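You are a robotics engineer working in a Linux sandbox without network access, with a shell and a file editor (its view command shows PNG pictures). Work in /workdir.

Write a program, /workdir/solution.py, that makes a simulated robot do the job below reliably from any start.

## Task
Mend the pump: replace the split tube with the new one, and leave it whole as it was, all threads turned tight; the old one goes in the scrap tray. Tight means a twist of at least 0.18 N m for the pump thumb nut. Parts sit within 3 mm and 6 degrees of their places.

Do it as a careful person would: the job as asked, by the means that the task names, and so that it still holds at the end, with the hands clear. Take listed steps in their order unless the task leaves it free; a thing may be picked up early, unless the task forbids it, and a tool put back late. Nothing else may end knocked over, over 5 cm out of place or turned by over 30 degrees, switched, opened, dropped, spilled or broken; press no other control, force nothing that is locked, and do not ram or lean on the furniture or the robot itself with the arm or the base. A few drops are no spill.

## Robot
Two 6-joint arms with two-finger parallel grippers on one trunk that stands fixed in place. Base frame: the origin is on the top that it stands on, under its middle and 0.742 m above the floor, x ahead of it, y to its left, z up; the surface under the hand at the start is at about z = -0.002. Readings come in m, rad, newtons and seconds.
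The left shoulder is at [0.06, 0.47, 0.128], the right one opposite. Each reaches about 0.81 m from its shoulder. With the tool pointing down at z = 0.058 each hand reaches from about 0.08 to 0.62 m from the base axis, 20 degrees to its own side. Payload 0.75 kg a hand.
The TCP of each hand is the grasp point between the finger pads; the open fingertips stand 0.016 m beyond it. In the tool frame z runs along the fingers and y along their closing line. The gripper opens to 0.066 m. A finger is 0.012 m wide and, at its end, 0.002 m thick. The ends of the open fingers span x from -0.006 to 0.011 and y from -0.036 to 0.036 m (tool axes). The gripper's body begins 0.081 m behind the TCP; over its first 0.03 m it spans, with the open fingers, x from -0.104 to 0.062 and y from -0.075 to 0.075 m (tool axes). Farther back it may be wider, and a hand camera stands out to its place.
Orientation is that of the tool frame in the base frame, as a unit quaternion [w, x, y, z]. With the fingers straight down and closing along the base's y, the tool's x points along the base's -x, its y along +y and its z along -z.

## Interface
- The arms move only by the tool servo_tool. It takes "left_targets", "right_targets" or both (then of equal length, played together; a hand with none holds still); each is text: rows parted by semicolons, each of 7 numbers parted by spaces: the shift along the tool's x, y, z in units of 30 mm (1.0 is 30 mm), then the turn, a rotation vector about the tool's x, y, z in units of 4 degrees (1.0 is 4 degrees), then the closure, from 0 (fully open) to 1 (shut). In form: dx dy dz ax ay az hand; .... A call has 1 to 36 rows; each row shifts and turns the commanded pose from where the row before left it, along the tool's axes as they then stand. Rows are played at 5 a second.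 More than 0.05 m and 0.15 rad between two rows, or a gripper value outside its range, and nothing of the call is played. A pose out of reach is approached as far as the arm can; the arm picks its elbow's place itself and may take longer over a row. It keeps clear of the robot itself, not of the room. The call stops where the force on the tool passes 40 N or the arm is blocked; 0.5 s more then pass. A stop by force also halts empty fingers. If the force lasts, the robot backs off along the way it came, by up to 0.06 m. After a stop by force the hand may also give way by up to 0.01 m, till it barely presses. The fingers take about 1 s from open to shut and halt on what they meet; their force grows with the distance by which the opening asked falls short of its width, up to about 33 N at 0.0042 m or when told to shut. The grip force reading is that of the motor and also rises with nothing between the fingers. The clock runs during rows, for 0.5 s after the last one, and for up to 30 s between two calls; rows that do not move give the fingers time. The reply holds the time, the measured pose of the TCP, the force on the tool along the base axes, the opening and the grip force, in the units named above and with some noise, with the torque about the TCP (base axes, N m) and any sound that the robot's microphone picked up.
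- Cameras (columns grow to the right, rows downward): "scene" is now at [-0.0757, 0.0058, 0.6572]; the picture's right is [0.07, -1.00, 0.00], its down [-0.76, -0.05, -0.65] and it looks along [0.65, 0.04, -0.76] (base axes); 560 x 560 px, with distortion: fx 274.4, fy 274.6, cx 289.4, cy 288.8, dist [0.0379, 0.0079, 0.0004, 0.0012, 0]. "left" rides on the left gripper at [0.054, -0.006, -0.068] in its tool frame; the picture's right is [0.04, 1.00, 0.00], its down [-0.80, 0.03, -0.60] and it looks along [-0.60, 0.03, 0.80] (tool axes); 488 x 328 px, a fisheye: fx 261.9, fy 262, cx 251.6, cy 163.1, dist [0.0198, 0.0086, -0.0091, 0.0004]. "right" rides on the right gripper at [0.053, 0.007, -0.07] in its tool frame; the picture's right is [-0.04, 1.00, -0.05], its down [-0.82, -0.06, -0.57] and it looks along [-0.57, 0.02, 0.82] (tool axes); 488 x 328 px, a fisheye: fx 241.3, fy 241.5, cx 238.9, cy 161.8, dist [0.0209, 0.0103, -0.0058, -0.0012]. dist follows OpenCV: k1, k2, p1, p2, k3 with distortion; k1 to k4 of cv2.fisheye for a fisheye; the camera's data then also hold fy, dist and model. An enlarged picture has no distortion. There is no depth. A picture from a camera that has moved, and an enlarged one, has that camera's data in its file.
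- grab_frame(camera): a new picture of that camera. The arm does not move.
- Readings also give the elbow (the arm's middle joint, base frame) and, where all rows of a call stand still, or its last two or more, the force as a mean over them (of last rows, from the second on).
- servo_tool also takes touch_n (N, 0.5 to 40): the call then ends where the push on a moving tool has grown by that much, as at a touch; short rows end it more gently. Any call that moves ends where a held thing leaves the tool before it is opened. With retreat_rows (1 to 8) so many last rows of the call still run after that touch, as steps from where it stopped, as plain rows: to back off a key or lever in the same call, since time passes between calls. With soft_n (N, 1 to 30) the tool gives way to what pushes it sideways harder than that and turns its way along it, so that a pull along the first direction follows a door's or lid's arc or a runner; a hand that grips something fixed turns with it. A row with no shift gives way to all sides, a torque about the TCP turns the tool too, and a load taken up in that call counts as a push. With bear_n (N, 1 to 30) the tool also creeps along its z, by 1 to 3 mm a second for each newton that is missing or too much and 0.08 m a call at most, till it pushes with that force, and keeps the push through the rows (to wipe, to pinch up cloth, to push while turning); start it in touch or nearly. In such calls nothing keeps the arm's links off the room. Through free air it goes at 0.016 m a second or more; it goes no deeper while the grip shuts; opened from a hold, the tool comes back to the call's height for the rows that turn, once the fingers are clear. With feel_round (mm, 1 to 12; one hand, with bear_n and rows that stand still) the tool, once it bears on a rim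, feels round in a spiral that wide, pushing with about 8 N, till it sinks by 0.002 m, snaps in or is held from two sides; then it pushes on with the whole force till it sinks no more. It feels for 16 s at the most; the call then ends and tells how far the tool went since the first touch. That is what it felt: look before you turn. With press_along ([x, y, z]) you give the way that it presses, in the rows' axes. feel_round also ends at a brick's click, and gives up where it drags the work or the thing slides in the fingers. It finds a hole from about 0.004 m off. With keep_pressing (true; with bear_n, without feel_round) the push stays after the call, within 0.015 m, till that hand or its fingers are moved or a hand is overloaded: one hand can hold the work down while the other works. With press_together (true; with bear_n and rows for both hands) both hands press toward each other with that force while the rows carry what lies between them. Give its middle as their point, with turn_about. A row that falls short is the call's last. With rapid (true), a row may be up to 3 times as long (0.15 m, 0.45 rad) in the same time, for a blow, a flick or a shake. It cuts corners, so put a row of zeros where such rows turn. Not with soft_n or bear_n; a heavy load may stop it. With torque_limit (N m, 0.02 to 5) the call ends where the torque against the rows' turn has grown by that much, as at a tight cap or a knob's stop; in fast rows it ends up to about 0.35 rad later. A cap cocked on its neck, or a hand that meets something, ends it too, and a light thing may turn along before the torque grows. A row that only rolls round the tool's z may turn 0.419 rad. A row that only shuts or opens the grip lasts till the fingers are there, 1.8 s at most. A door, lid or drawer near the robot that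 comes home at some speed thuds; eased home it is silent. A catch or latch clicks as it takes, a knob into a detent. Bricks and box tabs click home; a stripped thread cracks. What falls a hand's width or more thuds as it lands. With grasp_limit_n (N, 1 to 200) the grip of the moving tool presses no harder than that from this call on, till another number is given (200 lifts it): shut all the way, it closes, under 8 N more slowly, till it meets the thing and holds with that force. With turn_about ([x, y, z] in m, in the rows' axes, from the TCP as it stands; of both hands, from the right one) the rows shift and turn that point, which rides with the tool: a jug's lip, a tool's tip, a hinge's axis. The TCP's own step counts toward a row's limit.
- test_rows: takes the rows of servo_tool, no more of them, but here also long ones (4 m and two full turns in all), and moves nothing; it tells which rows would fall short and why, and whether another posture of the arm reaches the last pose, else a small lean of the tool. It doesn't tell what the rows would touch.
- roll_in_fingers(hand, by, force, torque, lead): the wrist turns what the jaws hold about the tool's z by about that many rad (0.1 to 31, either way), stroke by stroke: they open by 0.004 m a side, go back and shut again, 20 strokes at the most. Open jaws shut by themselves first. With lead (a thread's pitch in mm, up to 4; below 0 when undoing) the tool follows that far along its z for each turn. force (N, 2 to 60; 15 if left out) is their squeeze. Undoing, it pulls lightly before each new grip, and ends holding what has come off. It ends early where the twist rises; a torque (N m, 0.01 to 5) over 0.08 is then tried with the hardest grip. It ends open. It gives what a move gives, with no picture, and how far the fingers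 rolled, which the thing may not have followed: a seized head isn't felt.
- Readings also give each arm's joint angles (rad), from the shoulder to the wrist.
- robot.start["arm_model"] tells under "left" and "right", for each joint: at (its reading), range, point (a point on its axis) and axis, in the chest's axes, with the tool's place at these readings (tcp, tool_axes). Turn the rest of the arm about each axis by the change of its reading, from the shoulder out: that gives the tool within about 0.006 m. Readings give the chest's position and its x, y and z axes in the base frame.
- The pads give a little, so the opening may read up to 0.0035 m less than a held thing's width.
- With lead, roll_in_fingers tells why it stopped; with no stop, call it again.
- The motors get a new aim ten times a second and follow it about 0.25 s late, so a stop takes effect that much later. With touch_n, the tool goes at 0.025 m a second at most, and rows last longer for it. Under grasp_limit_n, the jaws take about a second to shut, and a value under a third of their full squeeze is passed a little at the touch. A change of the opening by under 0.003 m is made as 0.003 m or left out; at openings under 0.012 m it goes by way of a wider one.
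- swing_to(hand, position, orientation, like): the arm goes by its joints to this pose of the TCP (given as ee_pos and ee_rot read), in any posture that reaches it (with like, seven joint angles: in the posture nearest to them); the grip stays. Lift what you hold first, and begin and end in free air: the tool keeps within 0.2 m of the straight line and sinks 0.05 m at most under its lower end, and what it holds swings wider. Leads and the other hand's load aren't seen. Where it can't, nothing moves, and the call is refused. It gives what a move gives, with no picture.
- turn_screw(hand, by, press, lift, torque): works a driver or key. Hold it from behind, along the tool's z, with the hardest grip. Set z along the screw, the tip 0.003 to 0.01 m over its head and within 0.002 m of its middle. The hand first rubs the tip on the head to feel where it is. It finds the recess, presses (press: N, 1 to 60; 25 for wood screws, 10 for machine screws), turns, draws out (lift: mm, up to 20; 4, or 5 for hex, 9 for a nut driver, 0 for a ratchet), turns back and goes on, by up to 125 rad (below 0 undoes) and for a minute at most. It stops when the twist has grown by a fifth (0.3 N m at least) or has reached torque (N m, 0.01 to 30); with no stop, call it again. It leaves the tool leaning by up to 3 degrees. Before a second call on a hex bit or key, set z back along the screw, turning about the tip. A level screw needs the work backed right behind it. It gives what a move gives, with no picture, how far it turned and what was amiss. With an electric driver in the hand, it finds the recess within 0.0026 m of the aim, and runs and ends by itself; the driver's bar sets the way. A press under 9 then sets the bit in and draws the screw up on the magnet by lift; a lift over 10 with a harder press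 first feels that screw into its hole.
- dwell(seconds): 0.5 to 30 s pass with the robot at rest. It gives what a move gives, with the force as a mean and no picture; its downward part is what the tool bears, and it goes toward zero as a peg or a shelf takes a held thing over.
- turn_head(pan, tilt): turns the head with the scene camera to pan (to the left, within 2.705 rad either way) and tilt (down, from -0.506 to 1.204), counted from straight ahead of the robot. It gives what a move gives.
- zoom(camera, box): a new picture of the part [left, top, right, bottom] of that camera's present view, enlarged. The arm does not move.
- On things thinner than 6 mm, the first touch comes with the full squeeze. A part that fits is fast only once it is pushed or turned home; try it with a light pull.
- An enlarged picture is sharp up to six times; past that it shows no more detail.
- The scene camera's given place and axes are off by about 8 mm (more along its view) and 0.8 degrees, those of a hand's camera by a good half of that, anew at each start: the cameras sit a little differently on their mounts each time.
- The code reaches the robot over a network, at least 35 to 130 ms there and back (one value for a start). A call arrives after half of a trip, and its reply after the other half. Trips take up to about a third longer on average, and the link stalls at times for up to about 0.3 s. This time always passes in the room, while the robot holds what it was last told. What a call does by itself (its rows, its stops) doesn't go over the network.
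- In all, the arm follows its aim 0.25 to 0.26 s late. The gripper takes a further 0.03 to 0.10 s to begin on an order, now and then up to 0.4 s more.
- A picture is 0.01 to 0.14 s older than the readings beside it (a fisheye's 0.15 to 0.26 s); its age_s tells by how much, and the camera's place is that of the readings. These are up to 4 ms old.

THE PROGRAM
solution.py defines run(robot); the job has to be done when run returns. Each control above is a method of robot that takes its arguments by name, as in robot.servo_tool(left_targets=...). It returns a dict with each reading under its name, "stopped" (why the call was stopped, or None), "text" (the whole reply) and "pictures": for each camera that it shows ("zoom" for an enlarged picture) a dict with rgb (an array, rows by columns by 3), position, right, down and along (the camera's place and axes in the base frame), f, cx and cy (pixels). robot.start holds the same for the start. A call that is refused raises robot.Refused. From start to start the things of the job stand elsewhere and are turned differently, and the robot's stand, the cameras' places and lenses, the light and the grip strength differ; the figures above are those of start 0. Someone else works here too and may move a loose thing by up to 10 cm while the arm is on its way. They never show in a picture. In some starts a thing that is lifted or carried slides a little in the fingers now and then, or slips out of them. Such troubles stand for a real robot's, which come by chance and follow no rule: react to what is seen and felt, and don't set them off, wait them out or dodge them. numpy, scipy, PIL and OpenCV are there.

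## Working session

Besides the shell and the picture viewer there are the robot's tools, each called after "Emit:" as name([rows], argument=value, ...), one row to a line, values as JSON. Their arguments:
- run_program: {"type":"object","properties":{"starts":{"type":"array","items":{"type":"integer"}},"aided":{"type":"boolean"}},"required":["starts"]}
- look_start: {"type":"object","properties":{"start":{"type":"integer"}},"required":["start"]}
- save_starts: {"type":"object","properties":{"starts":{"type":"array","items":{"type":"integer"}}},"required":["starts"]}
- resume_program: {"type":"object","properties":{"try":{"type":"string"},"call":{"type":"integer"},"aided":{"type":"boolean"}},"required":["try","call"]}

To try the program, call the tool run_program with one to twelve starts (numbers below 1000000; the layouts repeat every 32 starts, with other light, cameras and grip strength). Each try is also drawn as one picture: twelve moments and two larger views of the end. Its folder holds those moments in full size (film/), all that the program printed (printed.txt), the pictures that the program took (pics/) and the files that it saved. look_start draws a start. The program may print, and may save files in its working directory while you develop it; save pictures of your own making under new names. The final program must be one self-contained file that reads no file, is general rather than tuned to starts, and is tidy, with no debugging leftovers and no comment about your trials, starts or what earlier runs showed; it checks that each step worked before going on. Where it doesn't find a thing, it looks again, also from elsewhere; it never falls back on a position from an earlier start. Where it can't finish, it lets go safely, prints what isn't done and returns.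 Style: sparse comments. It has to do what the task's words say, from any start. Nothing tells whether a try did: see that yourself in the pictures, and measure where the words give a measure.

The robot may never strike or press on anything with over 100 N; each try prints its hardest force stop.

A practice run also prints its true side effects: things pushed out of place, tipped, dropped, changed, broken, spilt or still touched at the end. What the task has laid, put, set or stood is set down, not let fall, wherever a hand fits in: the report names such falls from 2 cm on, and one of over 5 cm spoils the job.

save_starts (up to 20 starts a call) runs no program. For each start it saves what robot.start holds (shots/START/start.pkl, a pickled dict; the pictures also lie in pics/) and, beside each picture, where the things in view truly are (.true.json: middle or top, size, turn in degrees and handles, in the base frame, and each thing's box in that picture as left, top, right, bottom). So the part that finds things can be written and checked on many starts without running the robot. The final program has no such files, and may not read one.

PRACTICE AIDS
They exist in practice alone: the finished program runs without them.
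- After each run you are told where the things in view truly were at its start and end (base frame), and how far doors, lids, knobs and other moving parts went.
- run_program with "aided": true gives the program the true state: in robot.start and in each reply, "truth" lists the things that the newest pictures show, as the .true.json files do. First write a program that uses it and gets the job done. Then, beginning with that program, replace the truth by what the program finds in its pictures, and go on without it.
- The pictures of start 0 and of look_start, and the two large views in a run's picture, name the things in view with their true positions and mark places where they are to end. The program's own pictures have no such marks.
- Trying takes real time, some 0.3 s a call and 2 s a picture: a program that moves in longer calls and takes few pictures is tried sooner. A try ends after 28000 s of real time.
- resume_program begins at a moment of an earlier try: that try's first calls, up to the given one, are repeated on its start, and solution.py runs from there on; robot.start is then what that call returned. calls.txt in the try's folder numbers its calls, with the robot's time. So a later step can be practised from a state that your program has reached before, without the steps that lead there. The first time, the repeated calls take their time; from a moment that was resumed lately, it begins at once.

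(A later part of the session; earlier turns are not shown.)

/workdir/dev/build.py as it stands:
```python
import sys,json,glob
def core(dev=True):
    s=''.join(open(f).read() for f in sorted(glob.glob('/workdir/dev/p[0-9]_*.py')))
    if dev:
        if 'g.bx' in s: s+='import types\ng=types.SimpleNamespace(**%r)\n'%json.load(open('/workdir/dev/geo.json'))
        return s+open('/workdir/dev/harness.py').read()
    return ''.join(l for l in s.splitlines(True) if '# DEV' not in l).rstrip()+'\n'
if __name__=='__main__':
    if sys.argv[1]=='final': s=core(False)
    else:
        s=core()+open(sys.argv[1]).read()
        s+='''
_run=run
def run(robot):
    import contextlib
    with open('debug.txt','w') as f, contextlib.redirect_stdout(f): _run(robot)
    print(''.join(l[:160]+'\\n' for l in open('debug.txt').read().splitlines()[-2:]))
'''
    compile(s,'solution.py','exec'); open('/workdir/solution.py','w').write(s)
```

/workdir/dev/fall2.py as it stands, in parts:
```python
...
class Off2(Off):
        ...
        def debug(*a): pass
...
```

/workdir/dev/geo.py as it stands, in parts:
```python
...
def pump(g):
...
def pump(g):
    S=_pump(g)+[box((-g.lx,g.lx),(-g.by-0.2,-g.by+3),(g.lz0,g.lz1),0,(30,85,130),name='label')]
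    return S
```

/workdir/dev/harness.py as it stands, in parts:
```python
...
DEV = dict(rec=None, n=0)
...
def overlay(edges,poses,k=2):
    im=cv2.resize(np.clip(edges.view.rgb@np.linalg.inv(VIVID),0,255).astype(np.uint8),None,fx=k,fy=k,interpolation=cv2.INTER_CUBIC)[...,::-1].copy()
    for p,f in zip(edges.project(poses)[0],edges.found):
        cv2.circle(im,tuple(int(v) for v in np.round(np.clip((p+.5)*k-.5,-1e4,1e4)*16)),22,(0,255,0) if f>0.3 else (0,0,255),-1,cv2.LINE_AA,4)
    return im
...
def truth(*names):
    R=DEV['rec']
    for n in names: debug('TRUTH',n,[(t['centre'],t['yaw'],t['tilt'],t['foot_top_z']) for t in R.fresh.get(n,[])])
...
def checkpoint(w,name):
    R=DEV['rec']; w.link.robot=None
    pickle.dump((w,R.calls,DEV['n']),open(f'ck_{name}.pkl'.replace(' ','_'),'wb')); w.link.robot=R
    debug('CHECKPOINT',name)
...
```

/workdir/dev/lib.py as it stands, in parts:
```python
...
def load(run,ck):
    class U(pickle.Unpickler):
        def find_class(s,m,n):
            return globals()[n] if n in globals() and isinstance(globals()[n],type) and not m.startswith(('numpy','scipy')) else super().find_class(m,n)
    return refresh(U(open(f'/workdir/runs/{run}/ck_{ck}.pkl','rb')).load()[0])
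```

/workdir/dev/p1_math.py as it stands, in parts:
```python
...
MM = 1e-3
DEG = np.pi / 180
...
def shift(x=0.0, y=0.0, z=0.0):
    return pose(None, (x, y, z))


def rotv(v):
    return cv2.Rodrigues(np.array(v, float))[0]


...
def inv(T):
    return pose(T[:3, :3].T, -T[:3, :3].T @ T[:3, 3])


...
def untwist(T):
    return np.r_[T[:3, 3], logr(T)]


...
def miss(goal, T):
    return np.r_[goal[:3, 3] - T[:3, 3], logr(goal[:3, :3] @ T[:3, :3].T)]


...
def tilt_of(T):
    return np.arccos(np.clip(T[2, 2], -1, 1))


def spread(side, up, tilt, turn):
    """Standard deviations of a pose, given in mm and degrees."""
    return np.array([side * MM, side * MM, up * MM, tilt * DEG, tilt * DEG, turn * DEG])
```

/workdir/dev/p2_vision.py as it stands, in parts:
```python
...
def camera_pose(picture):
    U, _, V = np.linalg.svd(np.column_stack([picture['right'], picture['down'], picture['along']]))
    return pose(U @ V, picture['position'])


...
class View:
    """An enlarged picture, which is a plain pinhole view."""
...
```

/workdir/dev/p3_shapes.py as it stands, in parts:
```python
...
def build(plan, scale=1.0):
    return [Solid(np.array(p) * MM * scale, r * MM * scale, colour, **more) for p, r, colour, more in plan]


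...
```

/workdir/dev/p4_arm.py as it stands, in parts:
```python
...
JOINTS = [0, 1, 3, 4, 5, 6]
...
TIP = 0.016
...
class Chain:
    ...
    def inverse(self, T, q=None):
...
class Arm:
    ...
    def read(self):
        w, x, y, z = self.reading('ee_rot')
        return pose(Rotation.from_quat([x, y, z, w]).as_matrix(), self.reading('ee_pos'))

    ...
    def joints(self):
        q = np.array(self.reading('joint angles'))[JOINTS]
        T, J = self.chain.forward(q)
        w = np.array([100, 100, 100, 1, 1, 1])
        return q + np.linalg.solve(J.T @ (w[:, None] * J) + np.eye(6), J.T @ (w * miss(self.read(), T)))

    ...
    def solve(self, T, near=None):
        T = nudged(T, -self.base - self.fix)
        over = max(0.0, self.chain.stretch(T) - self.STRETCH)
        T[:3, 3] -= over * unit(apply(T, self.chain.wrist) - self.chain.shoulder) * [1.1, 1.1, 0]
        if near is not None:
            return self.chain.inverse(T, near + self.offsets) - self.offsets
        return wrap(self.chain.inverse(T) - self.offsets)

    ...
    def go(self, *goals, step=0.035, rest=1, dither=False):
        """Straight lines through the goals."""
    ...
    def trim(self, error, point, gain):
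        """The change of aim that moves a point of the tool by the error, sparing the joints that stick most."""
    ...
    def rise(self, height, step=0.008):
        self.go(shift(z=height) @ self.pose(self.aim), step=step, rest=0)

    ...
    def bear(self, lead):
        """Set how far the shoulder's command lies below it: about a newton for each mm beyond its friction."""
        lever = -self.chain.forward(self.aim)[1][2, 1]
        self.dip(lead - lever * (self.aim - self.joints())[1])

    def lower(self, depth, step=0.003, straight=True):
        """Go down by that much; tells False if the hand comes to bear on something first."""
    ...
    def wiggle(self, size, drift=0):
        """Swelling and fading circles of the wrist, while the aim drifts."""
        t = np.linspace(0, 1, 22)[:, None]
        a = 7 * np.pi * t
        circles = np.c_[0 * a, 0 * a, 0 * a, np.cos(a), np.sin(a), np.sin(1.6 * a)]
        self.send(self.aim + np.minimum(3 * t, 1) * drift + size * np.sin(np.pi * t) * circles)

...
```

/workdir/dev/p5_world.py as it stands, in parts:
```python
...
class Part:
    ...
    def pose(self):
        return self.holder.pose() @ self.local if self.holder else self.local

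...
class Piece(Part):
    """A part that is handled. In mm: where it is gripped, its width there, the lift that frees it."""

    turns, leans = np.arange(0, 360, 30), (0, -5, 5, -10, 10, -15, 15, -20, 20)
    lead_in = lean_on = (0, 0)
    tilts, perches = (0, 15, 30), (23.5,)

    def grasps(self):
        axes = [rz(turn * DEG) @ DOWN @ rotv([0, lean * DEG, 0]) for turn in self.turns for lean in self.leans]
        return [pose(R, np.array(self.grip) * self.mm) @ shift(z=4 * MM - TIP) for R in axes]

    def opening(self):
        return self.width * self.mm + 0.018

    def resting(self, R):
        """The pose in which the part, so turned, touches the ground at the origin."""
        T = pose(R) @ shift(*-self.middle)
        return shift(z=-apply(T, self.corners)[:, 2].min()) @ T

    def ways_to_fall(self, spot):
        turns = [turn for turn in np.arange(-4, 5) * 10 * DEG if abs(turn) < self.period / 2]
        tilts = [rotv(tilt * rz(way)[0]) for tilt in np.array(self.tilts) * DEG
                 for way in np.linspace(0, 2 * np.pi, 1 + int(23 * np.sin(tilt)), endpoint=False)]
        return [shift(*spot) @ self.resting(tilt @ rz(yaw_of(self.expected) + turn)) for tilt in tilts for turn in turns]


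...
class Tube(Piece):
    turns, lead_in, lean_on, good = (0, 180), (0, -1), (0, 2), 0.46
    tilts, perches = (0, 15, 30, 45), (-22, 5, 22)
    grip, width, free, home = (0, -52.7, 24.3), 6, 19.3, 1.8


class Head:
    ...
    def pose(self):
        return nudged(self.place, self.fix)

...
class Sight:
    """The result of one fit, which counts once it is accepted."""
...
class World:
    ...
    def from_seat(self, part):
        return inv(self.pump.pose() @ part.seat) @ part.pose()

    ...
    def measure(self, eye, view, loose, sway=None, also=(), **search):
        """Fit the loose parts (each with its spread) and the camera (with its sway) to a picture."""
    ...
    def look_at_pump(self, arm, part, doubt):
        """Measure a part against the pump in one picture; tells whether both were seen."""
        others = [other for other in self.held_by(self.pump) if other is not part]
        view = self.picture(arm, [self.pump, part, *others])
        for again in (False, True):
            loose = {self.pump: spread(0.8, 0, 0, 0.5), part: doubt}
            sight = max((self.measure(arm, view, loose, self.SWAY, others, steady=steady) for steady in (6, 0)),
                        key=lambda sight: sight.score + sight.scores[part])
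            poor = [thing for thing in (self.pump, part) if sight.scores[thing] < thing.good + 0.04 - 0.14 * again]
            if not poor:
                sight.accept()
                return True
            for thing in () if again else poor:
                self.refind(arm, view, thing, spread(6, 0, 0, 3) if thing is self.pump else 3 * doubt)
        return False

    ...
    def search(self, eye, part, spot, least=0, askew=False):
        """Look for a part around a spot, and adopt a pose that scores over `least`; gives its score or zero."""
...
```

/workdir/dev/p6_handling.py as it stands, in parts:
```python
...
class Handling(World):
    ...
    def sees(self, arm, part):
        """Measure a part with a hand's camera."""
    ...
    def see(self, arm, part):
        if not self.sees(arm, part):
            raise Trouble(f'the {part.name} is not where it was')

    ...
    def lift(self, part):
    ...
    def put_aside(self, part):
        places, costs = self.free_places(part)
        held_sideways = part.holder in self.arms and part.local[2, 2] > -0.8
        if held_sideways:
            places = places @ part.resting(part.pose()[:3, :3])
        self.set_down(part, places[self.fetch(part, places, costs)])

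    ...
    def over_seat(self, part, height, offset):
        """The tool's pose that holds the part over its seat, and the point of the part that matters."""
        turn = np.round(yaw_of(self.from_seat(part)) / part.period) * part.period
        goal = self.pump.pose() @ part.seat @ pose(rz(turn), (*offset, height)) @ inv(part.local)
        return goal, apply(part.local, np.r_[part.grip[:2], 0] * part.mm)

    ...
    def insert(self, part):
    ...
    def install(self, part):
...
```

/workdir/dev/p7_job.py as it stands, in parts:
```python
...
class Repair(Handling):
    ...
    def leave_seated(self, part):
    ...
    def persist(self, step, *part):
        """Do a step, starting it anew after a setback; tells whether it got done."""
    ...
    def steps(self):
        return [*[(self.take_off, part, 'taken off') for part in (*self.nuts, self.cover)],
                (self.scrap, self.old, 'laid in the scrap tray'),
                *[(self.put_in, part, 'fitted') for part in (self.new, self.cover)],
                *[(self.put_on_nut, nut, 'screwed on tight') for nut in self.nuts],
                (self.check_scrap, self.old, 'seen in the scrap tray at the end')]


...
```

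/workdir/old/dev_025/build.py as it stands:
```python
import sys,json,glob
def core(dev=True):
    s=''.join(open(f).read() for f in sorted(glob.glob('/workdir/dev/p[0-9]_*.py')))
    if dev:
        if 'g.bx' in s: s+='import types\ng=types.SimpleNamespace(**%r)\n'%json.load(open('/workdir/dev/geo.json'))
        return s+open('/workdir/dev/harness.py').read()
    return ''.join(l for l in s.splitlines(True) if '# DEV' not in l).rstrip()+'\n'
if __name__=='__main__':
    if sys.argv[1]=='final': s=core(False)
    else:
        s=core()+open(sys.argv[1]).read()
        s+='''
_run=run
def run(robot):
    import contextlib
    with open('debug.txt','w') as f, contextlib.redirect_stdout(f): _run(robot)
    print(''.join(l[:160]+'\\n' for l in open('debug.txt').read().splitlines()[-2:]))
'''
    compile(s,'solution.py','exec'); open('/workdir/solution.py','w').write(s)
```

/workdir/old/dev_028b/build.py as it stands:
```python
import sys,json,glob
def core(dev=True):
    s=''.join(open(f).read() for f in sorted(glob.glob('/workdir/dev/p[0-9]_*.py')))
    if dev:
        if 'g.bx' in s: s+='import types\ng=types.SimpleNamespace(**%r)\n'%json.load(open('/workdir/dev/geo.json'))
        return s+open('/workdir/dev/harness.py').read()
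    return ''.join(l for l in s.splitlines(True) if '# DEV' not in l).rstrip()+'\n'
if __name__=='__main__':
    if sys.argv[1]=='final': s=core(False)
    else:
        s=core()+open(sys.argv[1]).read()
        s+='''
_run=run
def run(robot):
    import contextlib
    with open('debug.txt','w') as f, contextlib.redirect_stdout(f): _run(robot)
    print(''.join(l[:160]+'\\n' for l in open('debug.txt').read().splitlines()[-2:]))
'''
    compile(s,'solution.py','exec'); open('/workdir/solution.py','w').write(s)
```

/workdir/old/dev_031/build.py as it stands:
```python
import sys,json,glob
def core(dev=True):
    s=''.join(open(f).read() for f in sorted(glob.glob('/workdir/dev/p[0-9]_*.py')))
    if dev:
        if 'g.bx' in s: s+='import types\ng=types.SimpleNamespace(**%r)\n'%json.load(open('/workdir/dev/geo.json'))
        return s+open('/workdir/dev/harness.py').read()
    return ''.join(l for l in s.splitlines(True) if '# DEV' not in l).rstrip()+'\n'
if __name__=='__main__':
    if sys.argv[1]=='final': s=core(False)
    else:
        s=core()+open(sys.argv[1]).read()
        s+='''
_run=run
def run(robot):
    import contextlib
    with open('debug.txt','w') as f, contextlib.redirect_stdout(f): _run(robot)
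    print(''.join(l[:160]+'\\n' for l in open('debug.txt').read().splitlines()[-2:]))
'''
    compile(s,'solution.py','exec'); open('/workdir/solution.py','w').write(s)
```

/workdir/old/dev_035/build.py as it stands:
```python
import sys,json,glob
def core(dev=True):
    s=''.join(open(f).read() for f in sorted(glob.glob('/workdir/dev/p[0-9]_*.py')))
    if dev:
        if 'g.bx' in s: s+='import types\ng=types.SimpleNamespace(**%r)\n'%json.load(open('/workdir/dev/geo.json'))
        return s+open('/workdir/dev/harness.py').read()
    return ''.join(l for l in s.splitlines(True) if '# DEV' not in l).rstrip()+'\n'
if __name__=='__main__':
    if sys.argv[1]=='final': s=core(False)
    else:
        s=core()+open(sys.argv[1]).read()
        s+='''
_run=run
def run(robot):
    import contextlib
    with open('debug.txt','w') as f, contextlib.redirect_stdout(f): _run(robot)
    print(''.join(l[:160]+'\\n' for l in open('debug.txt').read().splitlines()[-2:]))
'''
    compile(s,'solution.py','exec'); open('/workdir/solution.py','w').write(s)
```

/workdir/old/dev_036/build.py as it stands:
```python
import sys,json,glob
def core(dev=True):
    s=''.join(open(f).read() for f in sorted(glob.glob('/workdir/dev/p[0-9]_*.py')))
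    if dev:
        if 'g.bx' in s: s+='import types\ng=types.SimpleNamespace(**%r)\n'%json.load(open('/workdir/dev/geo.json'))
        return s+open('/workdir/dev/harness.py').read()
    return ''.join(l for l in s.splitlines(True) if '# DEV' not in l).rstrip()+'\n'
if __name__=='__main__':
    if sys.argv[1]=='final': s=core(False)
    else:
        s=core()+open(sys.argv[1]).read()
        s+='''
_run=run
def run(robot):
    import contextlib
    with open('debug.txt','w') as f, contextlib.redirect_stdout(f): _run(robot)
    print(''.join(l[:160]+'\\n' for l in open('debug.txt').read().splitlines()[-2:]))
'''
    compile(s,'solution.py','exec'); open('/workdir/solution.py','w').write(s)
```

```bash
cd /workdir && grep -n -B3 -A12 Setback runs/047_start1040/debug.txt | cut -c1-170 | head -30; grep STEP runs/047_start1040/debug.txt
cat > /tmp/rp.py <<'E'
import sys,json,glob,types,pickle
sys.path.insert(0,'/workdir/dev'); import build
run,ck,a,b=sys.argv[1],sys.argv[2],int(sys.argv[3]),int(sys.argv[4])
data=open(f'/workdir/runs/{ck}/ck_over_new_tube.pkl','rb').read()
import pickletools
mod=[x for op,x,_ in pickletools.genops(data) if isinstance(x,str)][0]
m=types.ModuleType(mod); sys.modules[mod]=m; exec(build.core(),m.__dict__); globals().update({k:v for k,v in m.__dict__.items() if k not in('run','__name__')})
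w,_,_=pickle.loads(data); DEV['quiet']=True
calls=[int(l.split()[0]) for l in open(f'/workdir/runs/{run}/calls.txt') if l.strip().endswith('zoom')]
files=sorted(glob.glob(f'/workdir/runs/{run}/pics/*_zoom.png'),key=lambda f:int(f.split('/')[-1].split('_')[0]))
arm=w.left; U=spread(1,1,1,1); L0=w.new.local; P0=w.pump.pose()
for c,f in zip(calls,files):
    if not a<=c<=b: continue
    p=json.load(open(f[:-4]+'.json')); p['rgb']=cv2.imread(f)[...,::-1].copy()
    T=camera_pose(p)@inv(arm.told_mount); q=arm.chain.inverse(T,arm.joints()); j=np.zeros(7); j[JOINTS]=q
    x,y,z,ww=Rotation.from_matrix(T[:3,:3]).as_quat()
    w.link.last=dict(w.link.last,**{'left_ee_pos':T[:3,3],'left_ee_rot':[ww,x,y,z],'left_joint angles':j})
    v=View(p); w.picture=lambda *a,**k:v
    sc=[]; acc=Sight.accept
    def acc2(s): sc.append([round(float(x),2) for x in s.scores.values()]); acc(s)
    Sight.accept=acc2
    for _ in range(3 if c==a else 1): ok=w.sees(arm,w.new)
    Sight.accept=acc
    print(c,int(ok),sc[-1:],untwist(w.from_seat(w.new))/U,'inhand',untwist(L0@inv(w.new.local))/U,'pump',untwist(inv(P0)@w.pump.pose())[[0,1]]*1e3)
    if len(sys.argv)>5: cv2.imwrite(f'/tmp/o_{c}.jpg',overlay(*DEV['last']))
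E
cat runs/046_start1040/pics/$(ls runs/046_start1040/pics | grep zoom.json | head -1) | head -c 600; echo; python3 /tmp/rp.py 046_start1040 047_start1040 267 565 o
```

```text
226-[205 341s] lower 3.038 lag 3.558 xy [  36.9 -175.5] F [-0.5, 1.5, 3.8]
227-[206 342s] STOPPED servo_tool stopped in row 1 (right hand): the held thing left the tool; the commanded pose is now the measured one
228-[206 342s] REPLY servo_tool {'stopped in row 1 (right hand)': 'the held thing left the tool; the commanded pose is now the measured one'}
229:Setback: the right arm stopped: stopped in row 1 (right hand): the held thing left the tool; the commanded pose is now the measured one.
230-[206 342s] CHECKPOINT trouble206
231-[209 347s] fit 97 scene 0.80 cam [ 0.   0.  -0.2  0.   0.   0. ] pump 0.80 [-0.  -0.   0.   0.   0.  -0.1]
232-[210 347s] fit 98 scene 0.65 cam [ 0.2  0.3  0.1 -0.3  0.3  0.2] scrap tray 0.65 [ 2.1 -2.1  0.   0.   0.   0.4]
233-[210 347s] fit 99 scene 0.56 cam [ 0.   0.  -1.8  0.   0.   0. ] scrap tray 0.56 [-0.3 -0.2  0.   0.   0.  -0. ]
234-[211 347s] fit 100 scene 0.93 cam [-0.1  0.   0.3 -0.  -0.   0. ] left nut 0.93 [-0.2 -0.8  0.   0.   0.  -0.4]
235-[212 347s] fit 101 scene 0.83 cam [-0.2  0.   0.6 -0.  -0.1 -0. ] right nut 0.83 [-1.4 -0.4  0.   0.   0.   0.5]
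236-[213 347s] fit 102 scene 0.88 cam [ 0.3  0.1  1.7 -0.1  0.3 -0. ] new tube 0.88 [-1.8  1.2  0.   0.   0.  -0.1]
237-[214 347s] changes [array([  23.9, -172.2]), array([ 176.3, -258.7]), array([  37. , -175.6])]
238-[215 347s] search cover False [  23.9 -172.2    3. ] [(0.65, -80, 0), (0.43, -90, 0), (0.39, -70, 0), (0.33, -170, 0), (0.28, 0, 0)]
239-[216 347s] fit 103 scene 0.84 cam [0.  0.  7.8 0.  0.  0. ] cover 0.84 [ 1.4  0.6  0.   0.   0.  -0.9]
240-[218 352s] fit 104 right 0.95 cam [0.  0.  0.1 0.  0.  0. ] cover 0.95 [-1.1 -4.9 -2.3  0.1 -0.8  0. ]
241-[218 352s] ERR pump [3.5 1.1 3.4] yaw -0
[31 42s] STEP take_off left nut
[109 177s] STEP take_off right nut
[188 316s] STEP take_off cover
[242 378s] STEP scrap split tube
[266 407s] STEP put_in new tube
{"position": [-0.0965, -0.0088, 0.6357], "right": [-0.1373, -0.9905, 0.0], "down": [-0.9028, 0.1251, -0.4115], "along": [0.4076, -0.0565, -0.9114], "f": 901.4, "cx": 337.3, "cy": 371.4, "age_s": 0.106}
267 1 [[0.68, 0.82]] [ 2.   3.5 22.4  0.7  0.1  0.4] inhand [-1.2 -0.1  1.6 -1.1  0.5  0.1] pump [0.2 0.4]
273 1 [[0.84, 0.74]] [-0.2 -2.  18.  -2.1  0.6  0.1] inhand [-1.2 -0.4  0.6 -2.8  0.3 -0.1] pump [0.2 0.4]
279 1 [[0.8, 0.77]] [ 0.6 -0.5 22.3 -1.4  0.1  0. ] inhand [-1.  -0.4  0.1 -2.6  0.2 -0.1] pump [0.2 0.4]
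289 1 [[0.8, 0.74]] [-1.5 -1.8 20.6 -2.7  0.7 -0. ] inhand [-1.1 -0.7 -0.7 -3.8  0.1 -0.2] pump [0.2 0.4]
298 1 [[0.84, 0.64]] [-3.3 -0.8 15.6  1.2  5.3  0.1] inhand [-2.8 -0.2 -1.6 -1.8 -4.6  0.1] pump [0.  0.4]
303 1 [[0.78, 0.59]] [-2.5 -0.4 15.6  1.4  2.4  0.4] inhand [-3.3 -0.1 -1.7 -1.6 -5.5  0.7] pump [-0.1  0.2]
308 1 [[0.77, 0.63]] [-1.6 -0.5 15.5  1.4  2.   0.3] inhand [-3.3 -0.  -1.5 -1.6 -5.8  0.8] pump [-0.1  0.2]
313 1 [[0.79, 0.62]] [-0.2 -0.4 15.   1.3  2.2  0.1] inhand [-3.  -0.1 -1.8 -1.5 -6.5  0.5] pump [-0.1  0.1]
318 1 [[0.85, 0.61]] [-3.3 -0.6 29.1  1.   3.1  0.4] inhand [-2.8 -0.1 -1.8 -1.6 -6.6  0.5] pump [-0.2 -0. ]
320 1 [[0.73, 0.61]] [ 0.7  0.4 18.9  1.5  2.3 -0.3] inhand [-2.6 -0.2 -1.8 -1.6 -7.   0.6] pump [-0.  0.]
326 1 [[0.77, 0.62]] [-2.9  0.2 22.7  1.3  3.   0.4] inhand [-2.5 -0.2 -1.7 -1.4 -7.3  0.6] pump [ 0. -0.]
329 1 [[0.78, 0.63]] [-0.9 -0.5 23.2  1.2  2.7  0.4] inhand [-2.3 -0.2 -1.8 -1.4 -7.5  0.6] pump [ 0.2 -0.1]
339 1 [[0.79, 0.65]] [ 0.3 -1.  19.1  1.   3.1  0.4] inhand [-2.1 -0.3 -1.9 -1.5 -7.8  0.6] pump [ 0.2 -0. ]
344 1 [[0.8, 0.65]] [ 0.2 -1.2 18.4  0.7  3.5  0.3] inhand [-1.8 -0.1 -2.1 -1.9 -7.8  0.6] pump [0.2 0. ]
349 1 [[0.77, 0.61]] [ 0.2 -1.1 17.6  0.5  3.5  0.2] inhand [-1.6 -0.1 -2.2 -2.3 -7.6  0.6] pump [0.2 0. ]
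354 1 [[0.78, 0.62]] [ 0.2 -1.1 16.9  0.4  3.5  0.2] inhand [-1.4 -0.2 -2.4 -2.4 -7.4  0.6] pump [0.2 0.1]
359 1 [[0.78, 0.65]] [ 0.3 -0.7 15.7  1.   3.6 -0.1] inhand [-0.4 -0.  -2.8 -1.9 -7.2  0.5] pump [0.3 0.2]
364 1 [[0.88, 0.69]] [-1.7 -0.2 31.9  1.4  4.4  0.2] inhand [-0.1  0.3 -2.9 -1.5 -6.9  0.4] pump [0.1 0. ]
366 1 [[0.74, 0.76]] [ 4.8  1.5 25.4  1.4  3.1 -0. ] inhand [ 0.7 -0.4 -2.9 -2.6 -7.   0.2] pump [-0.  0.]
372 1 [[0.79, 0.8]] [-0.3 -1.2 19.8  1.2  4.8 -0.6] inhand [ 1.1 -0.5 -2.8 -2.5 -7.3  0. ] pump [-0.1 -0.1]
378 1 [[0.8, 0.8]] [-0.4 -1.7 23.3  1.2  4.6 -0.5] inhand [ 1.2 -0.4 -2.9 -2.4 -7.4  0. ] pump [-0.1 -0.1]
392 1 [[0.79, 0.82]] [-1.  -1.1 18.3  1.4  5.3 -0. ] inhand [ 1.1 -0.4 -2.7 -2.5 -7.4  0. ] pump [-0.  -0.1]
398 1 [[0.75, 0.51]] [-2.7  0.2 13.1  1.4  5.6  0.7] inhand [ -0.6  -0.4  -2.4  -2.2 -10.3   0.6] pump [-0.2 -0. ]
403 1 [[0.71, 0.56]] [-1.9  0.6 13.8  1.1  3.7  0.6] inhand [ -1.3  -0.3  -1.2  -1.1 -11.2   1. ] pump [-0.2  0. ]
408 1 [[0.62, 0.55]] [-0.6  0.6 14.9  1.5  3.3  0.2] inhand [ -1.3  -0.2  -0.5  -0.7 -12.    1.1] pump [-0.2  0. ]
413 1 [[0.66, 0.56]] [ 0.   0.5 15.1  1.4  3.7  0.3] inhand [ -1.3  -0.1   0.   -1.1 -12.5   1. ] pump [-0.2  0. ]
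418 1 [[0.75, 0.55]] [-5.8 -0.  24.8  0.3  5.6 -0.8] inhand [ -1.2   0.1   0.1  -1.9 -12.6   0.4] pump [-0.3 -0. ]
420 1 [[0.69, 0.58]] [ 1.  -0.  20.6  1.2  2.6 -0.3] inhand [ -1.   -0.1   0.7  -1.9 -13.5   0.6] pump [-0.1  0.1]
426 1 [[0.7, 0.62]] [ 0.6 -0.9 21.8  0.7  3.2 -0.1] inhand [ -0.7  -0.1   1.   -2.1 -14.3   0.5] pump [-0.   0.1]
432 1 [[0.75, 0.59]] [ 1.2 -1.3 25.1  0.6  3.3 -0.2] inhand [ -0.6  -0.    1.2  -2.2 -14.8   0.4] pump [0.  0.1]
444 1 [[0.72, 0.6]] [-1.  -0.  18.3  0.5  3.1  0. ] inhand [ -0.3  -0.2   1.3  -2.5 -15.6   0.2] pump [0.  0.1]
450 1 [[0.66, 0.58]] [-0.7  0.  16.3  0.4  4.8 -0.1] inhand [ -0.3  -0.2   1.6  -2.5 -17.2   0.3] pump [0.1 0.3]
455 1 [[0.63, 0.61]] [-1.  -0.2 15.7  0.2  5.8 -0. ] inhand [ -0.3  -0.1   1.8  -2.6 -18.2   0.4] pump [0.1 0.4]
460 1 [[0.65, 0.55]] [-0.6  0.1 15.7  0.4  4.3  0.6] inhand [ -0.4  -0.2   2.1  -2.2 -19.3   0.8] pump [0.1 0.5]
465 1 [[0.62, 0.56]] [-0.6  0.2 15.5  0.1  4.6  0.4] inhand [ -0.3  -0.2   2.2  -2.4 -19.8   1.1] pump [0.1 0.6]
470 1 [[0.67, 0.56]] [-5.8 -0.4 25.7 -0.3  6.8 -1.2] inhand [ -0.3   0.2   2.5  -2.8 -20.6   0. ] pump [0.  0.6]
472 1 [[0.71, 0.57]] [-3.7 -0.9 25.2  0.1  4.2  0.1] inhand [  0.    0.    3.   -3.3 -21.8   0.5] pump [0.3 0.6]
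478 1 [[0.71, 0.62]] [-1.3 -1.5 19.1 -0.1  4.9 -0.3] inhand [  0.2  -0.    3.   -3.3 -22.2   0.1] pump [0.4 0.6]
484 1 [[0.68, 0.6]] [-1.1 -1.2 20.7 -0.7  4.5 -0.4] inhand [  0.4  -0.1   2.9  -4.  -22.8  -0.2] pump [0.5 0.6]
498 1 [[0.7, 0.58]] [-0.6 -1.9 16.6 -0.7  4.8 -0. ] inhand [  0.6  -0.1   2.9  -4.  -23.1  -0.3] pump [0.6 0.6]
503 1 [[0.65, 0.6]] [ 0.  -1.8 15.3 -0.7  3.4 -0.4] inhand [  0.6  -0.2   2.8  -4.2 -23.7  -0.4] pump [0.7 0.8]
508 1 [[0.58, 0.62]] [ 0.  -1.5 14.6 -0.3  3.4 -0.5] inhand [  0.8  -0.2   2.5  -4.1 -23.6  -0.5] pump [0.7 0.9]
513 1 [[0.68, 0.6]] [-0.1 -1.6 14.2 -0.1  3.4 -0.5] inhand [  1.   -0.1   2.3  -3.7 -23.5  -0.6] pump [0.7 0.9]
518 1 [[0.62, 0.62]] [-0.5 -1.4 13.4  0.3  2.7 -0.5] inhand [  1.   -0.1   2.   -3.3 -22.8  -0.7] pump [0.9 1. ]
523 1 [[0.58, 0.61]] [-1.8 -1.2 13.5 -0.6  3.8 -0.7] inhand [  2.   -0.1   1.5  -4.6 -22.8  -1.2] pump [0.5 1.1]
525 1 [[0.66, 0.71]] [-1.  -1.9 17.1  0.6  2.9  0.6] inhand [  2.2  -0.4   0.8  -5.1 -22.5  -0.6] pump [0.7 1.1]
531 1 [[0.66, 0.75]] [-0.1 -1.1 22.7  1.7  2.4  0.2] inhand [  2.5  -0.4   0.6  -4.3 -22.8  -0.3] pump [0.8 1. ]
536 1 [[0.66, 0.75]] [-0.1 -1.  23.   2.3  2.4  0.2] inhand [  2.6  -0.4   0.3  -3.8 -23.2  -0.3] pump [1.  0.9]
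554 1 [[0.64, 0.74]] [-0.  -0.4 16.7  2.8  3.1 -0.2] inhand [  2.8  -0.3   0.   -3.3 -23.6  -0.3] pump [1.2 0.9]
565 0 [] [5.5 0.1 5.1 2.8 1.8 0.2] inhand [  2.8  -0.3   0.   -3.3 -23.6  -0.3] pump [1.2 0.9]
```

```bash
cd /workdir && sed -n '/def look_at_pump/,/def guesses/p' dev/p5_world.py; sed -n '/^class Sight/,/def known/p' dev/p5_world.py
python3 - <<'E'
import re
p='/workdir/dev/p5_world.py'; s=open(p).read()
old='''            sight = max((self.measure(arm, view, loose, self.SWAY, others, steady=steady) for steady in (6, 0)),
                        key=lambda sight: sight.score + sight.scores[part])
'''
new='''            sights = [self.measure(arm, view, loose, self.SWAY, others, steady=steady) for steady in (6, 0)]
            if part.holder is arm and max(sight.scores[part] for sight in sights) < 0.75:
                first = part.local
                for swivel in part.swivels:
                    part.local = shift(z=TIP / 2) @ pose(rotv([0, swivel * DEG, 0])) @ shift(z=-TIP / 2) @ first
                    sights.append(self.measure(arm, view, loose, self.SWAY, others))
                part.local = first
            sight = max(sights, key=lambda sight: sight.score + sight.scores[part])
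'''
assert old in s; s=s.replace(old,new)
old="    tilts, perches = (0, 15, 30), (23.5,)\n"; assert old in s
s=s.replace(old,"    tilts, perches, swivels = (0, 15, 30), (23.5,), ()\n")
old="    tilts, perches = (0, 15, 30, 45), (-22, 5, 22)\n"; assert old in s
s=s.replace(old,"    tilts, perches, swivels = (0, 15, 30, 45), (-22, 5, 22), (-10, -5, 5, 10)\n")
open(p,'w').write(s)
E
python3 /tmp/rp.py 046_start1040 047_start1040 267 565 o
```

```text
    def look_at_pump(self, arm, part, doubt):
        """Measure a part against the pump in one picture; tells whether both were seen."""
        others = [other for other in self.held_by(self.pump) if other is not part]
        view = self.picture(arm, [self.pump, part, *others])
        for again in (False, True):
            loose = {self.pump: spread(0.8, 0, 0, 0.5), part: doubt}
            sight = max((self.measure(arm, view, loose, self.SWAY, others, steady=steady) for steady in (6, 0)),
                        key=lambda sight: sight.score + sight.scores[part])
            poor = [thing for thing in (self.pump, part) if sight.scores[thing] < thing.good + 0.04 - 0.14 * again]
            if not poor:
                sight.accept()
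                return True
            for thing in () if again else poor:
                self.refind(arm, view, thing, spread(6, 0, 0, 3) if thing is self.pump else 3 * doubt)
        return False

    def guesses(self, eye, part, spot, ways, within):
class Sight:
    """The result of one fit, which counts once it is accepted."""

    def __init__(self, eye, fix, places, score, scores):
        self.eye, self.fix, self.places, self.score, self.scores = eye, fix, places, score, scores

    def accept(self):
        self.eye.fix = self.fix
        for part, local in self.places.items():
            part.local = local


class World:
    TILE = 0.14
    SWAY = spread(1.5, 1.5, 0.4, 0.4)

    def __init__(self, robot):
        self.link = Link(robot)
        self.head, self.left, self.right = Head(self.link), Arm(self.link, 'left'), Arm(self.link, 'right')
        self.arms = [self.left, self.right]
        self.pump = Pump('pump', pump_plan() + board_plan())
        self.cover = Cover('cover', cover_plan(), self.pump, (0, 0, 18.6))
        self.nuts = [Nut(name, nut_plan(), self.pump, (x, 0, 23))
                     for name, x in (('left nut', -STUD), ('right nut', STUD))]
        self.old = Tube('split tube', tube_plan(TAN, BROWN), self.pump)
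        self.new = Tube('new tube', tube_plan(WHITE, CREAM))
        self.tray = Tray('scrap tray', tray_plan())
        self.parts = [self.pump, self.tray, self.cover, *self.nuts, self.old, self.new]
        self.first_view = self.last_view = None
        self.resize(1.03)

    def resize(self, scale):
        self.scale, self.leaflet = scale, build(leaflet_plan(), scale)
        for part in self.parts:
            part.resize(scale)
            if part.holder is self.pump:
                part.local = pose(None if part.local is None else part.local[:3, :3], part.seat[:3, 3])

    def known(self):
267 1 [[0.68, 0.82]] [ 2.   3.5 22.4  0.7  0.1  0.4] inhand [-1.2 -0.1  1.6 -1.1  0.5  0.1] pump [0.2 0.4]
273 1 [[0.83, 0.79]] [-0.3 -2.3 18.1 -2.   3.  -0.2] inhand [ 0.1 -0.1  0.8 -2.8 -2.1 -0.3] pump [0.2 0.4]
279 1 [[0.8, 0.78]] [ 0.6 -0.6 22.2 -1.3  1.7 -0.1] inhand [-0.1 -0.3  0.  -2.5 -1.4 -0.2] pump [0.2 0.4]
289 1 [[0.8, 0.74]] [-1.6 -1.8 20.4 -2.6  2.2 -0.1] inhand [-0.2 -0.6 -0.9 -3.7 -1.3 -0.2] pump [0.2 0.4]
298 1 [[0.87, 0.76]] [-4.3 -1.7 13.9 -0.6 12.3  0.1] inhand [  1.2  -0.6  -1.5  -3.6 -11.6  -0.3] pump [0.  0.4]
303 1 [[0.83, 0.77]] [-4.1 -1.6 12.9 -0.8 13.  -0.1] inhand [  2.4  -0.5  -1.9  -3.8 -16.   -0.1] pump [-0.1  0.3]
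308 1 [[0.86, 0.75]] [-3.2 -1.5 12.3 -1.  12.6 -0.2] inhand [  2.5  -0.6  -2.2  -3.9 -16.4  -0.1] pump [-0.1  0.2]
313 1 [[0.86, 0.76]] [-1.8 -1.3 12.2 -0.6 12.4 -0.3] inhand [  2.6  -0.5  -2.3  -3.4 -16.7  -0.2] pump [-0.1  0.2]
318 1 [[0.85, 0.8]] [-4.9 -1.5 26.5 -0.9 13.5 -0.1] inhand [  2.9  -0.5  -2.4  -3.4 -17.   -0.2] pump [-0.2  0. ]
320 1 [[0.78, 0.81]] [-0.8 -0.4 16.1 -0.2 12.4 -0.7] inhand [  3.   -0.5  -2.6  -3.2 -17.2  -0.1] pump [-0.  0.]
326 1 [[0.79, 0.79]] [-4.4 -0.7 19.7 -0.2 12.9  0. ] inhand [  3.1  -0.5  -2.8  -2.9 -17.3  -0. ] pump [ 0. -0.]
329 1 [[0.8, 0.81]] [-2.4 -1.3 20.2 -0.3 12.6 -0. ] inhand [  3.3  -0.4  -3.1  -2.8 -17.4   0. ] pump [ 0.2 -0. ]
339 1 [[0.8, 0.82]] [-1.2 -1.6 16.3 -0.3 12.7 -0. ] inhand [  3.4  -0.4  -3.3  -2.7 -17.4   0.1] pump [0.2 0. ]
344 1 [[0.8, 0.79]] [-1.1 -1.6 15.5 -0.4 12.3 -0. ] inhand [  3.4  -0.5  -3.5  -3.  -16.6   0.1] pump [0.2 0. ]
349 1 [[0.81, 0.79]] [-1.  -1.4 14.4 -0.4 11.7 -0.2] inhand [  3.5  -0.6  -3.9  -3.3 -15.8   0.1] pump [0.2 0.1]
354 1 [[0.82, 0.84]] [-0.9 -1.2 13.6 -0.2 11.3 -0.2] inhand [  3.6  -0.6  -4.6  -3.  -15.2   0.1] pump [0.2 0.1]
359 1 [[0.84, 0.85]] [-0.4 -1.1 12.2 -0.4  9.  -0.3] inhand [  3.2  -0.7  -4.4  -3.4 -12.5   0.1] pump [0.2 0.2]
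364 1 [[0.89, 0.82]] [-2.3 -0.6 28.8 -0.3  8.6  0. ] inhand [  2.8  -0.6  -4.1  -3.2 -11.1  -0. ] pump [0.1 0.1]
366 1 [[0.74, 0.79]] [ 4.6  1.7 24.6  1.8  5.8 -0.2] inhand [ 2.5 -0.3 -3.9 -2.2 -9.7  0.1] pump [-0.  0.]
372 1 [[0.79, 0.86]] [-0.4 -0.9 19.2  1.8  6.  -0.6] inhand [ 2.1 -0.3 -3.9 -2.  -8.5  0.1] pump [-0.1 -0. ]
378 1 [[0.8, 0.86]] [-0.4 -1.4 22.6  1.8  5.5 -0.5] inhand [ 2.  -0.3 -4.1 -1.8 -8.3  0.1] pump [-0.1 -0.1]
392 1 [[0.79, 0.86]] [-1.1 -0.6 17.5  2.2  6.1 -0.1] inhand [ 1.9 -0.3 -4.2 -1.7 -8.2  0.1] pump [-0.  -0.1]
398 1 [[0.76, 0.85]] [-4.1  0.4 11.5  1.6 13.8  0.4] inhand [  4.1  -0.4  -3.8  -1.9 -18.6   0.2] pump [-0.2  0. ]
403 1 [[0.79, 0.86]] [-3.5  0.3 10.6  0.7 13.5  0.2] inhand [  4.5  -0.3  -3.5  -1.4 -21.    0.6] pump [-0.2  0. ]
408 1 [[0.68, 0.87]] [-2.3  0.2 10.5  0.7 13.6 -0.2] inhand [  4.9  -0.3  -3.3  -1.6 -22.3   0.6] pump [-0.2  0.1]
413 1 [[0.69, 0.84]] [-1.7  0.3 10.2  0.6 13.9 -0.1] inhand [  5.   -0.4  -3.3  -1.9 -22.7   0.5] pump [-0.2  0.1]
418 1 [[0.76, 0.8]] [-7.6 -0.  20.3 -0.2 15.6 -1.2] inhand [  5.   -0.5  -3.2  -2.6 -22.5  -0.2] pump [-0.3  0. ]
420 1 [[0.68, 0.83]] [-0.3  0.3 16.1  1.3 11.4 -0.5] inhand [  4.9  -0.3  -3.2  -1.8 -22.5   0.3] pump [-0.1  0.1]
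426 1 [[0.71, 0.83]] [-0.5 -0.4 17.4  1.2 11.2 -0.2] inhand [  4.9  -0.3  -3.2  -1.6 -22.5   0.3] pump [0.  0.2]
432 1 [[0.74, 0.82]] [ 0.2 -0.7 20.6  1.2 10.9 -0.3] inhand [  4.9  -0.2  -3.2  -1.5 -22.5   0.3] pump [0.  0.1]
444 1 [[0.64, 0.85]] [-1.9  0.7 13.9  1.4 10.1  0.1] inhand [  4.9  -0.2  -3.2  -1.5 -22.6   0.2] pump [0.  0.1]
450 1 [[0.66, 0.86]] [-1.8  0.7 11.7  1.4 12.6 -0.1] inhand [  5.3  -0.3  -3.   -1.6 -24.9   0.3] pump [0.1 0.3]
455 1 [[0.62, 0.87]] [-2.2  0.6 10.8  1.2 13.7  0.1] inhand [  5.6  -0.3  -2.8  -1.8 -26.1   0.5] pump [0.1 0.5]
460 1 [[0.6, 0.86]] [-2.2  0.6 10.6  1.  13.6  0.1] inhand [  6.   -0.3  -2.5  -1.7 -28.7   0.7] pump [0.1 0.6]
465 1 [[0.6, 0.86]] [-2.1  0.6 10.4  0.9 13.7 -0.1] inhand [  6.1  -0.3  -2.4  -1.9 -29.    1. ] pump [0.2 0.7]
470 1 [[0.64, 0.81]] [-7.1  0.4 20.7  0.5 15.2 -1. ] inhand [  6.   -0.3  -2.3  -2.1 -29.    0.2] pump [0.1 0.7]
472 1 [[0.71, 0.85]] [-4.6  0.7 20.8  2.1 11.4  0.5] inhand [  6.   -0.3  -2.3  -1.3 -29.    0.9] pump [0.3 0.7]
478 1 [[0.74, 0.87]] [-2.1  0.  14.6  2.1 11.8  0.2] inhand [  6.   -0.2  -2.4  -1.2 -29.    0.5] pump [0.5 0.7]
484 1 [[0.69, 0.86]] [-1.8  0.7 17.   2.1 10.6  0.4] inhand [  6.1  -0.2  -2.4  -1.2 -29.    0.4] pump [0.5 0.7]
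498 1 [[0.73, 0.85]] [-1.3 -0.  12.9  2.1 10.8  0.6] inhand [  6.1  -0.2  -2.3  -1.3 -29.1   0.3] pump [0.6 0.7]
503 1 [[0.64, 0.82]] [-0.8  0.1 11.7  2.1 10.   0.3] inhand [  6.2  -0.3  -2.2  -1.5 -30.2   0.3] pump [0.7 0.8]
508 1 [[0.62, 0.85]] [-0.6  0.  11.3  2.4  9.5  0.2] inhand [  6.1  -0.2  -2.3  -1.5 -29.6   0.1] pump [0.7 1. ]
513 1 [[0.68, 0.83]] [-0.6 -0.  10.8  2.6  8.8  0.2] inhand [  5.9  -0.2  -2.3  -1.2 -28.9   0. ] pump [0.7 1.1]
518 1 [[0.65, 0.84]] [-1.2  0.1 10.4  2.6  7.8 -0.2] inhand [  5.8  -0.2  -2.3  -1.  -28.1  -0.1] pump [0.9 1.1]
523 1 [[0.56, 0.83]] [-1.3  0.6 10.8  1.7  5.4 -0.2] inhand [  5.3  -0.4  -2.8  -2.3 -24.6  -0.7] pump [0.5 1.2]
525 1 [[0.66, 0.85]] [-0.8 -0.4 14.7  2.3  4.7  1.1] inhand [  5.   -0.7  -2.7  -3.4 -24.3  -0.1] pump [0.7 1.2]
531 1 [[0.61, 0.85]] [ 0.1  0.3 20.5  3.2  4.1  0.7] inhand [  5.   -0.6  -2.6  -2.8 -24.6   0.1] pump [0.8 1.1]
536 1 [[0.61, 0.83]] [ 0.1  0.2 21.1  3.7  4.1  0.7] inhand [  5.   -0.5  -2.6  -2.3 -24.9   0.1] pump [1. 1.]
554 1 [[0.62, 0.86]] [ 0.   0.6 14.9  4.   5.1  0.2] inhand [  5.2  -0.4  -2.5  -2.1 -25.6   0. ] pump [1.2 0.9]
565 0 [] [5.6 1.1 3.3 4.  3.8 0.7] inhand [  5.2  -0.4  -2.5  -2.1 -25.6   0. ] pump [1.2 0.9]
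```

```bash
cd /workdir && python3 - <<'E'
import re,glob,numpy as np
np.set_printoptions(precision=2,suppress=True,linewidth=160)
for name in ('new tube','cover','left nut','right nut'):
    S=[];T=[];N=[]
    for f in glob.glob('runs/03[15-7]_*/debug.txt')+glob.glob('runs/029_*/debug.txt'):
        L=open(f).read().splitlines(); last=None; n=0
        for l in L:
            m=re.search(r'fit \d+ .* pump .*'+name+r' ([\d.]+)',l)
            if m: last=float(m.group(1))
            if 'inserted '+name in l:
                S.append(last); T.append(np.array(l.split('[')[-1].strip(' ]').split(),float)); n+=1
        N.append(n)
    T=np.array(T); print(name,len(S),'score',np.percentile(S,[0,5,25,50,90]),'tilt',np.percentile(np.hypot(T[:,3],T[:,4]),[50,90,98,100]),'n',np.bincount(N))
E
cat > dev/t18.py <<'E'
def make(push,lead,lean,extra):
    def feel_in(self, part, offset):
        arm, mm = part.holder, part.mm
        for attempt in range(5+extra):
            if arm.lower(self.height(part) - (part.free - 4) * mm, 0.002, straight=False):
                arm.lower(self.height(part) + 0.005)
            self.see(arm, part)
            debug('inserted', part.name, untwist(self.from_seat(part)) / spread(1, 1, 1, 1),'lead',(arm.aim-arm.joints())*1e3,[t['centre'][:2] for t in DEV['rec'].truth['detergent pump']])
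            height = self.height(part)
            if height < part.home * mm:
                return True
            inside = height < (part.free - 4) * mm
            if extra and (tilt_of(self.from_seat(part))>5*DEG or attempt>=4 and not inside): break
            goal, point = self.over_seat(part, height, np.array([0,lean]) * mm if inside else offset)
            arm.bear(lead if inside else 0.002)
            drift=arm.trim(miss(goal @ shift(*point), arm.pose() @ shift(*point)), point, 0.7)
            if inside and push:
                drift+=arm.solve(shift(*self.pump.pose()[:3,1]*push*MM)@arm.pose(arm.aim),arm.aim)-arm.aim
            arm.wiggle(0.015, drift)
        return False
    return feel_in
V=dict(A=make(0,.002,2,0),B=make(2.5,.002,0,4),C=make(2.5,-.001,1,4))
def trial(R):
    w=Repair(R); ok=w.persist(w.survey); debug('scale',w.scale)
    for k,(step,part,_) in enumerate(w.steps()[:4]):
        if ok: debug('STEP',step.__name__,part.name); ok=w.persist(step,part); checkpoint(w,f's{k+1}')
    o=int(w.scale*1e5)%3; order=('BCABCA'[o:]+'BCABCA'[:o]+'BC')
    def cycle(p):
        if p.holder is w.pump:
            w.put_aside(p)
        w.install(p)
        arm=p.holder; debug('HOME',v)
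        if n in(3,7): return w.leave_seated(p)
        w.lift(p); arm.rise(.03); arm.go(shift(0,arm.sign*.08)@arm.pose(arm.aim))
    for n,v in enumerate(order):
        Handling.feel_in=V[v]; debug('VARIANT',v)
        ok=ok and w.persist(cycle,w.new)
    w.persist(w.let_go); debug('ALL DONE' if ok else 'GAVE UP')
E
python3 dev/build.py dev/t18.py
```

```text
new tube 112 score [0.55 0.7  0.74 0.8  0.86] tilt [ 0.72  1.98  4.58 13.61] n [3 8 4 4 3 5 2 1 1 0 0 0 0 0 0 0 0 0 0 0 1]
cover 33 score [0.69 0.79 0.89 0.91 0.94] tilt [0.32 0.6  0.92 1.12] n [ 4 23  5]
left nut 33 score [0.76 0.77 0.8  0.82 0.88] tilt [0.86 1.36 1.69 1.92] n [ 5 22  4  1]
right nut 31 score [0.76 0.78 0.79 0.8  0.87] tilt [1.03 1.66 2.28 2.62] n [ 5 23  4]
```

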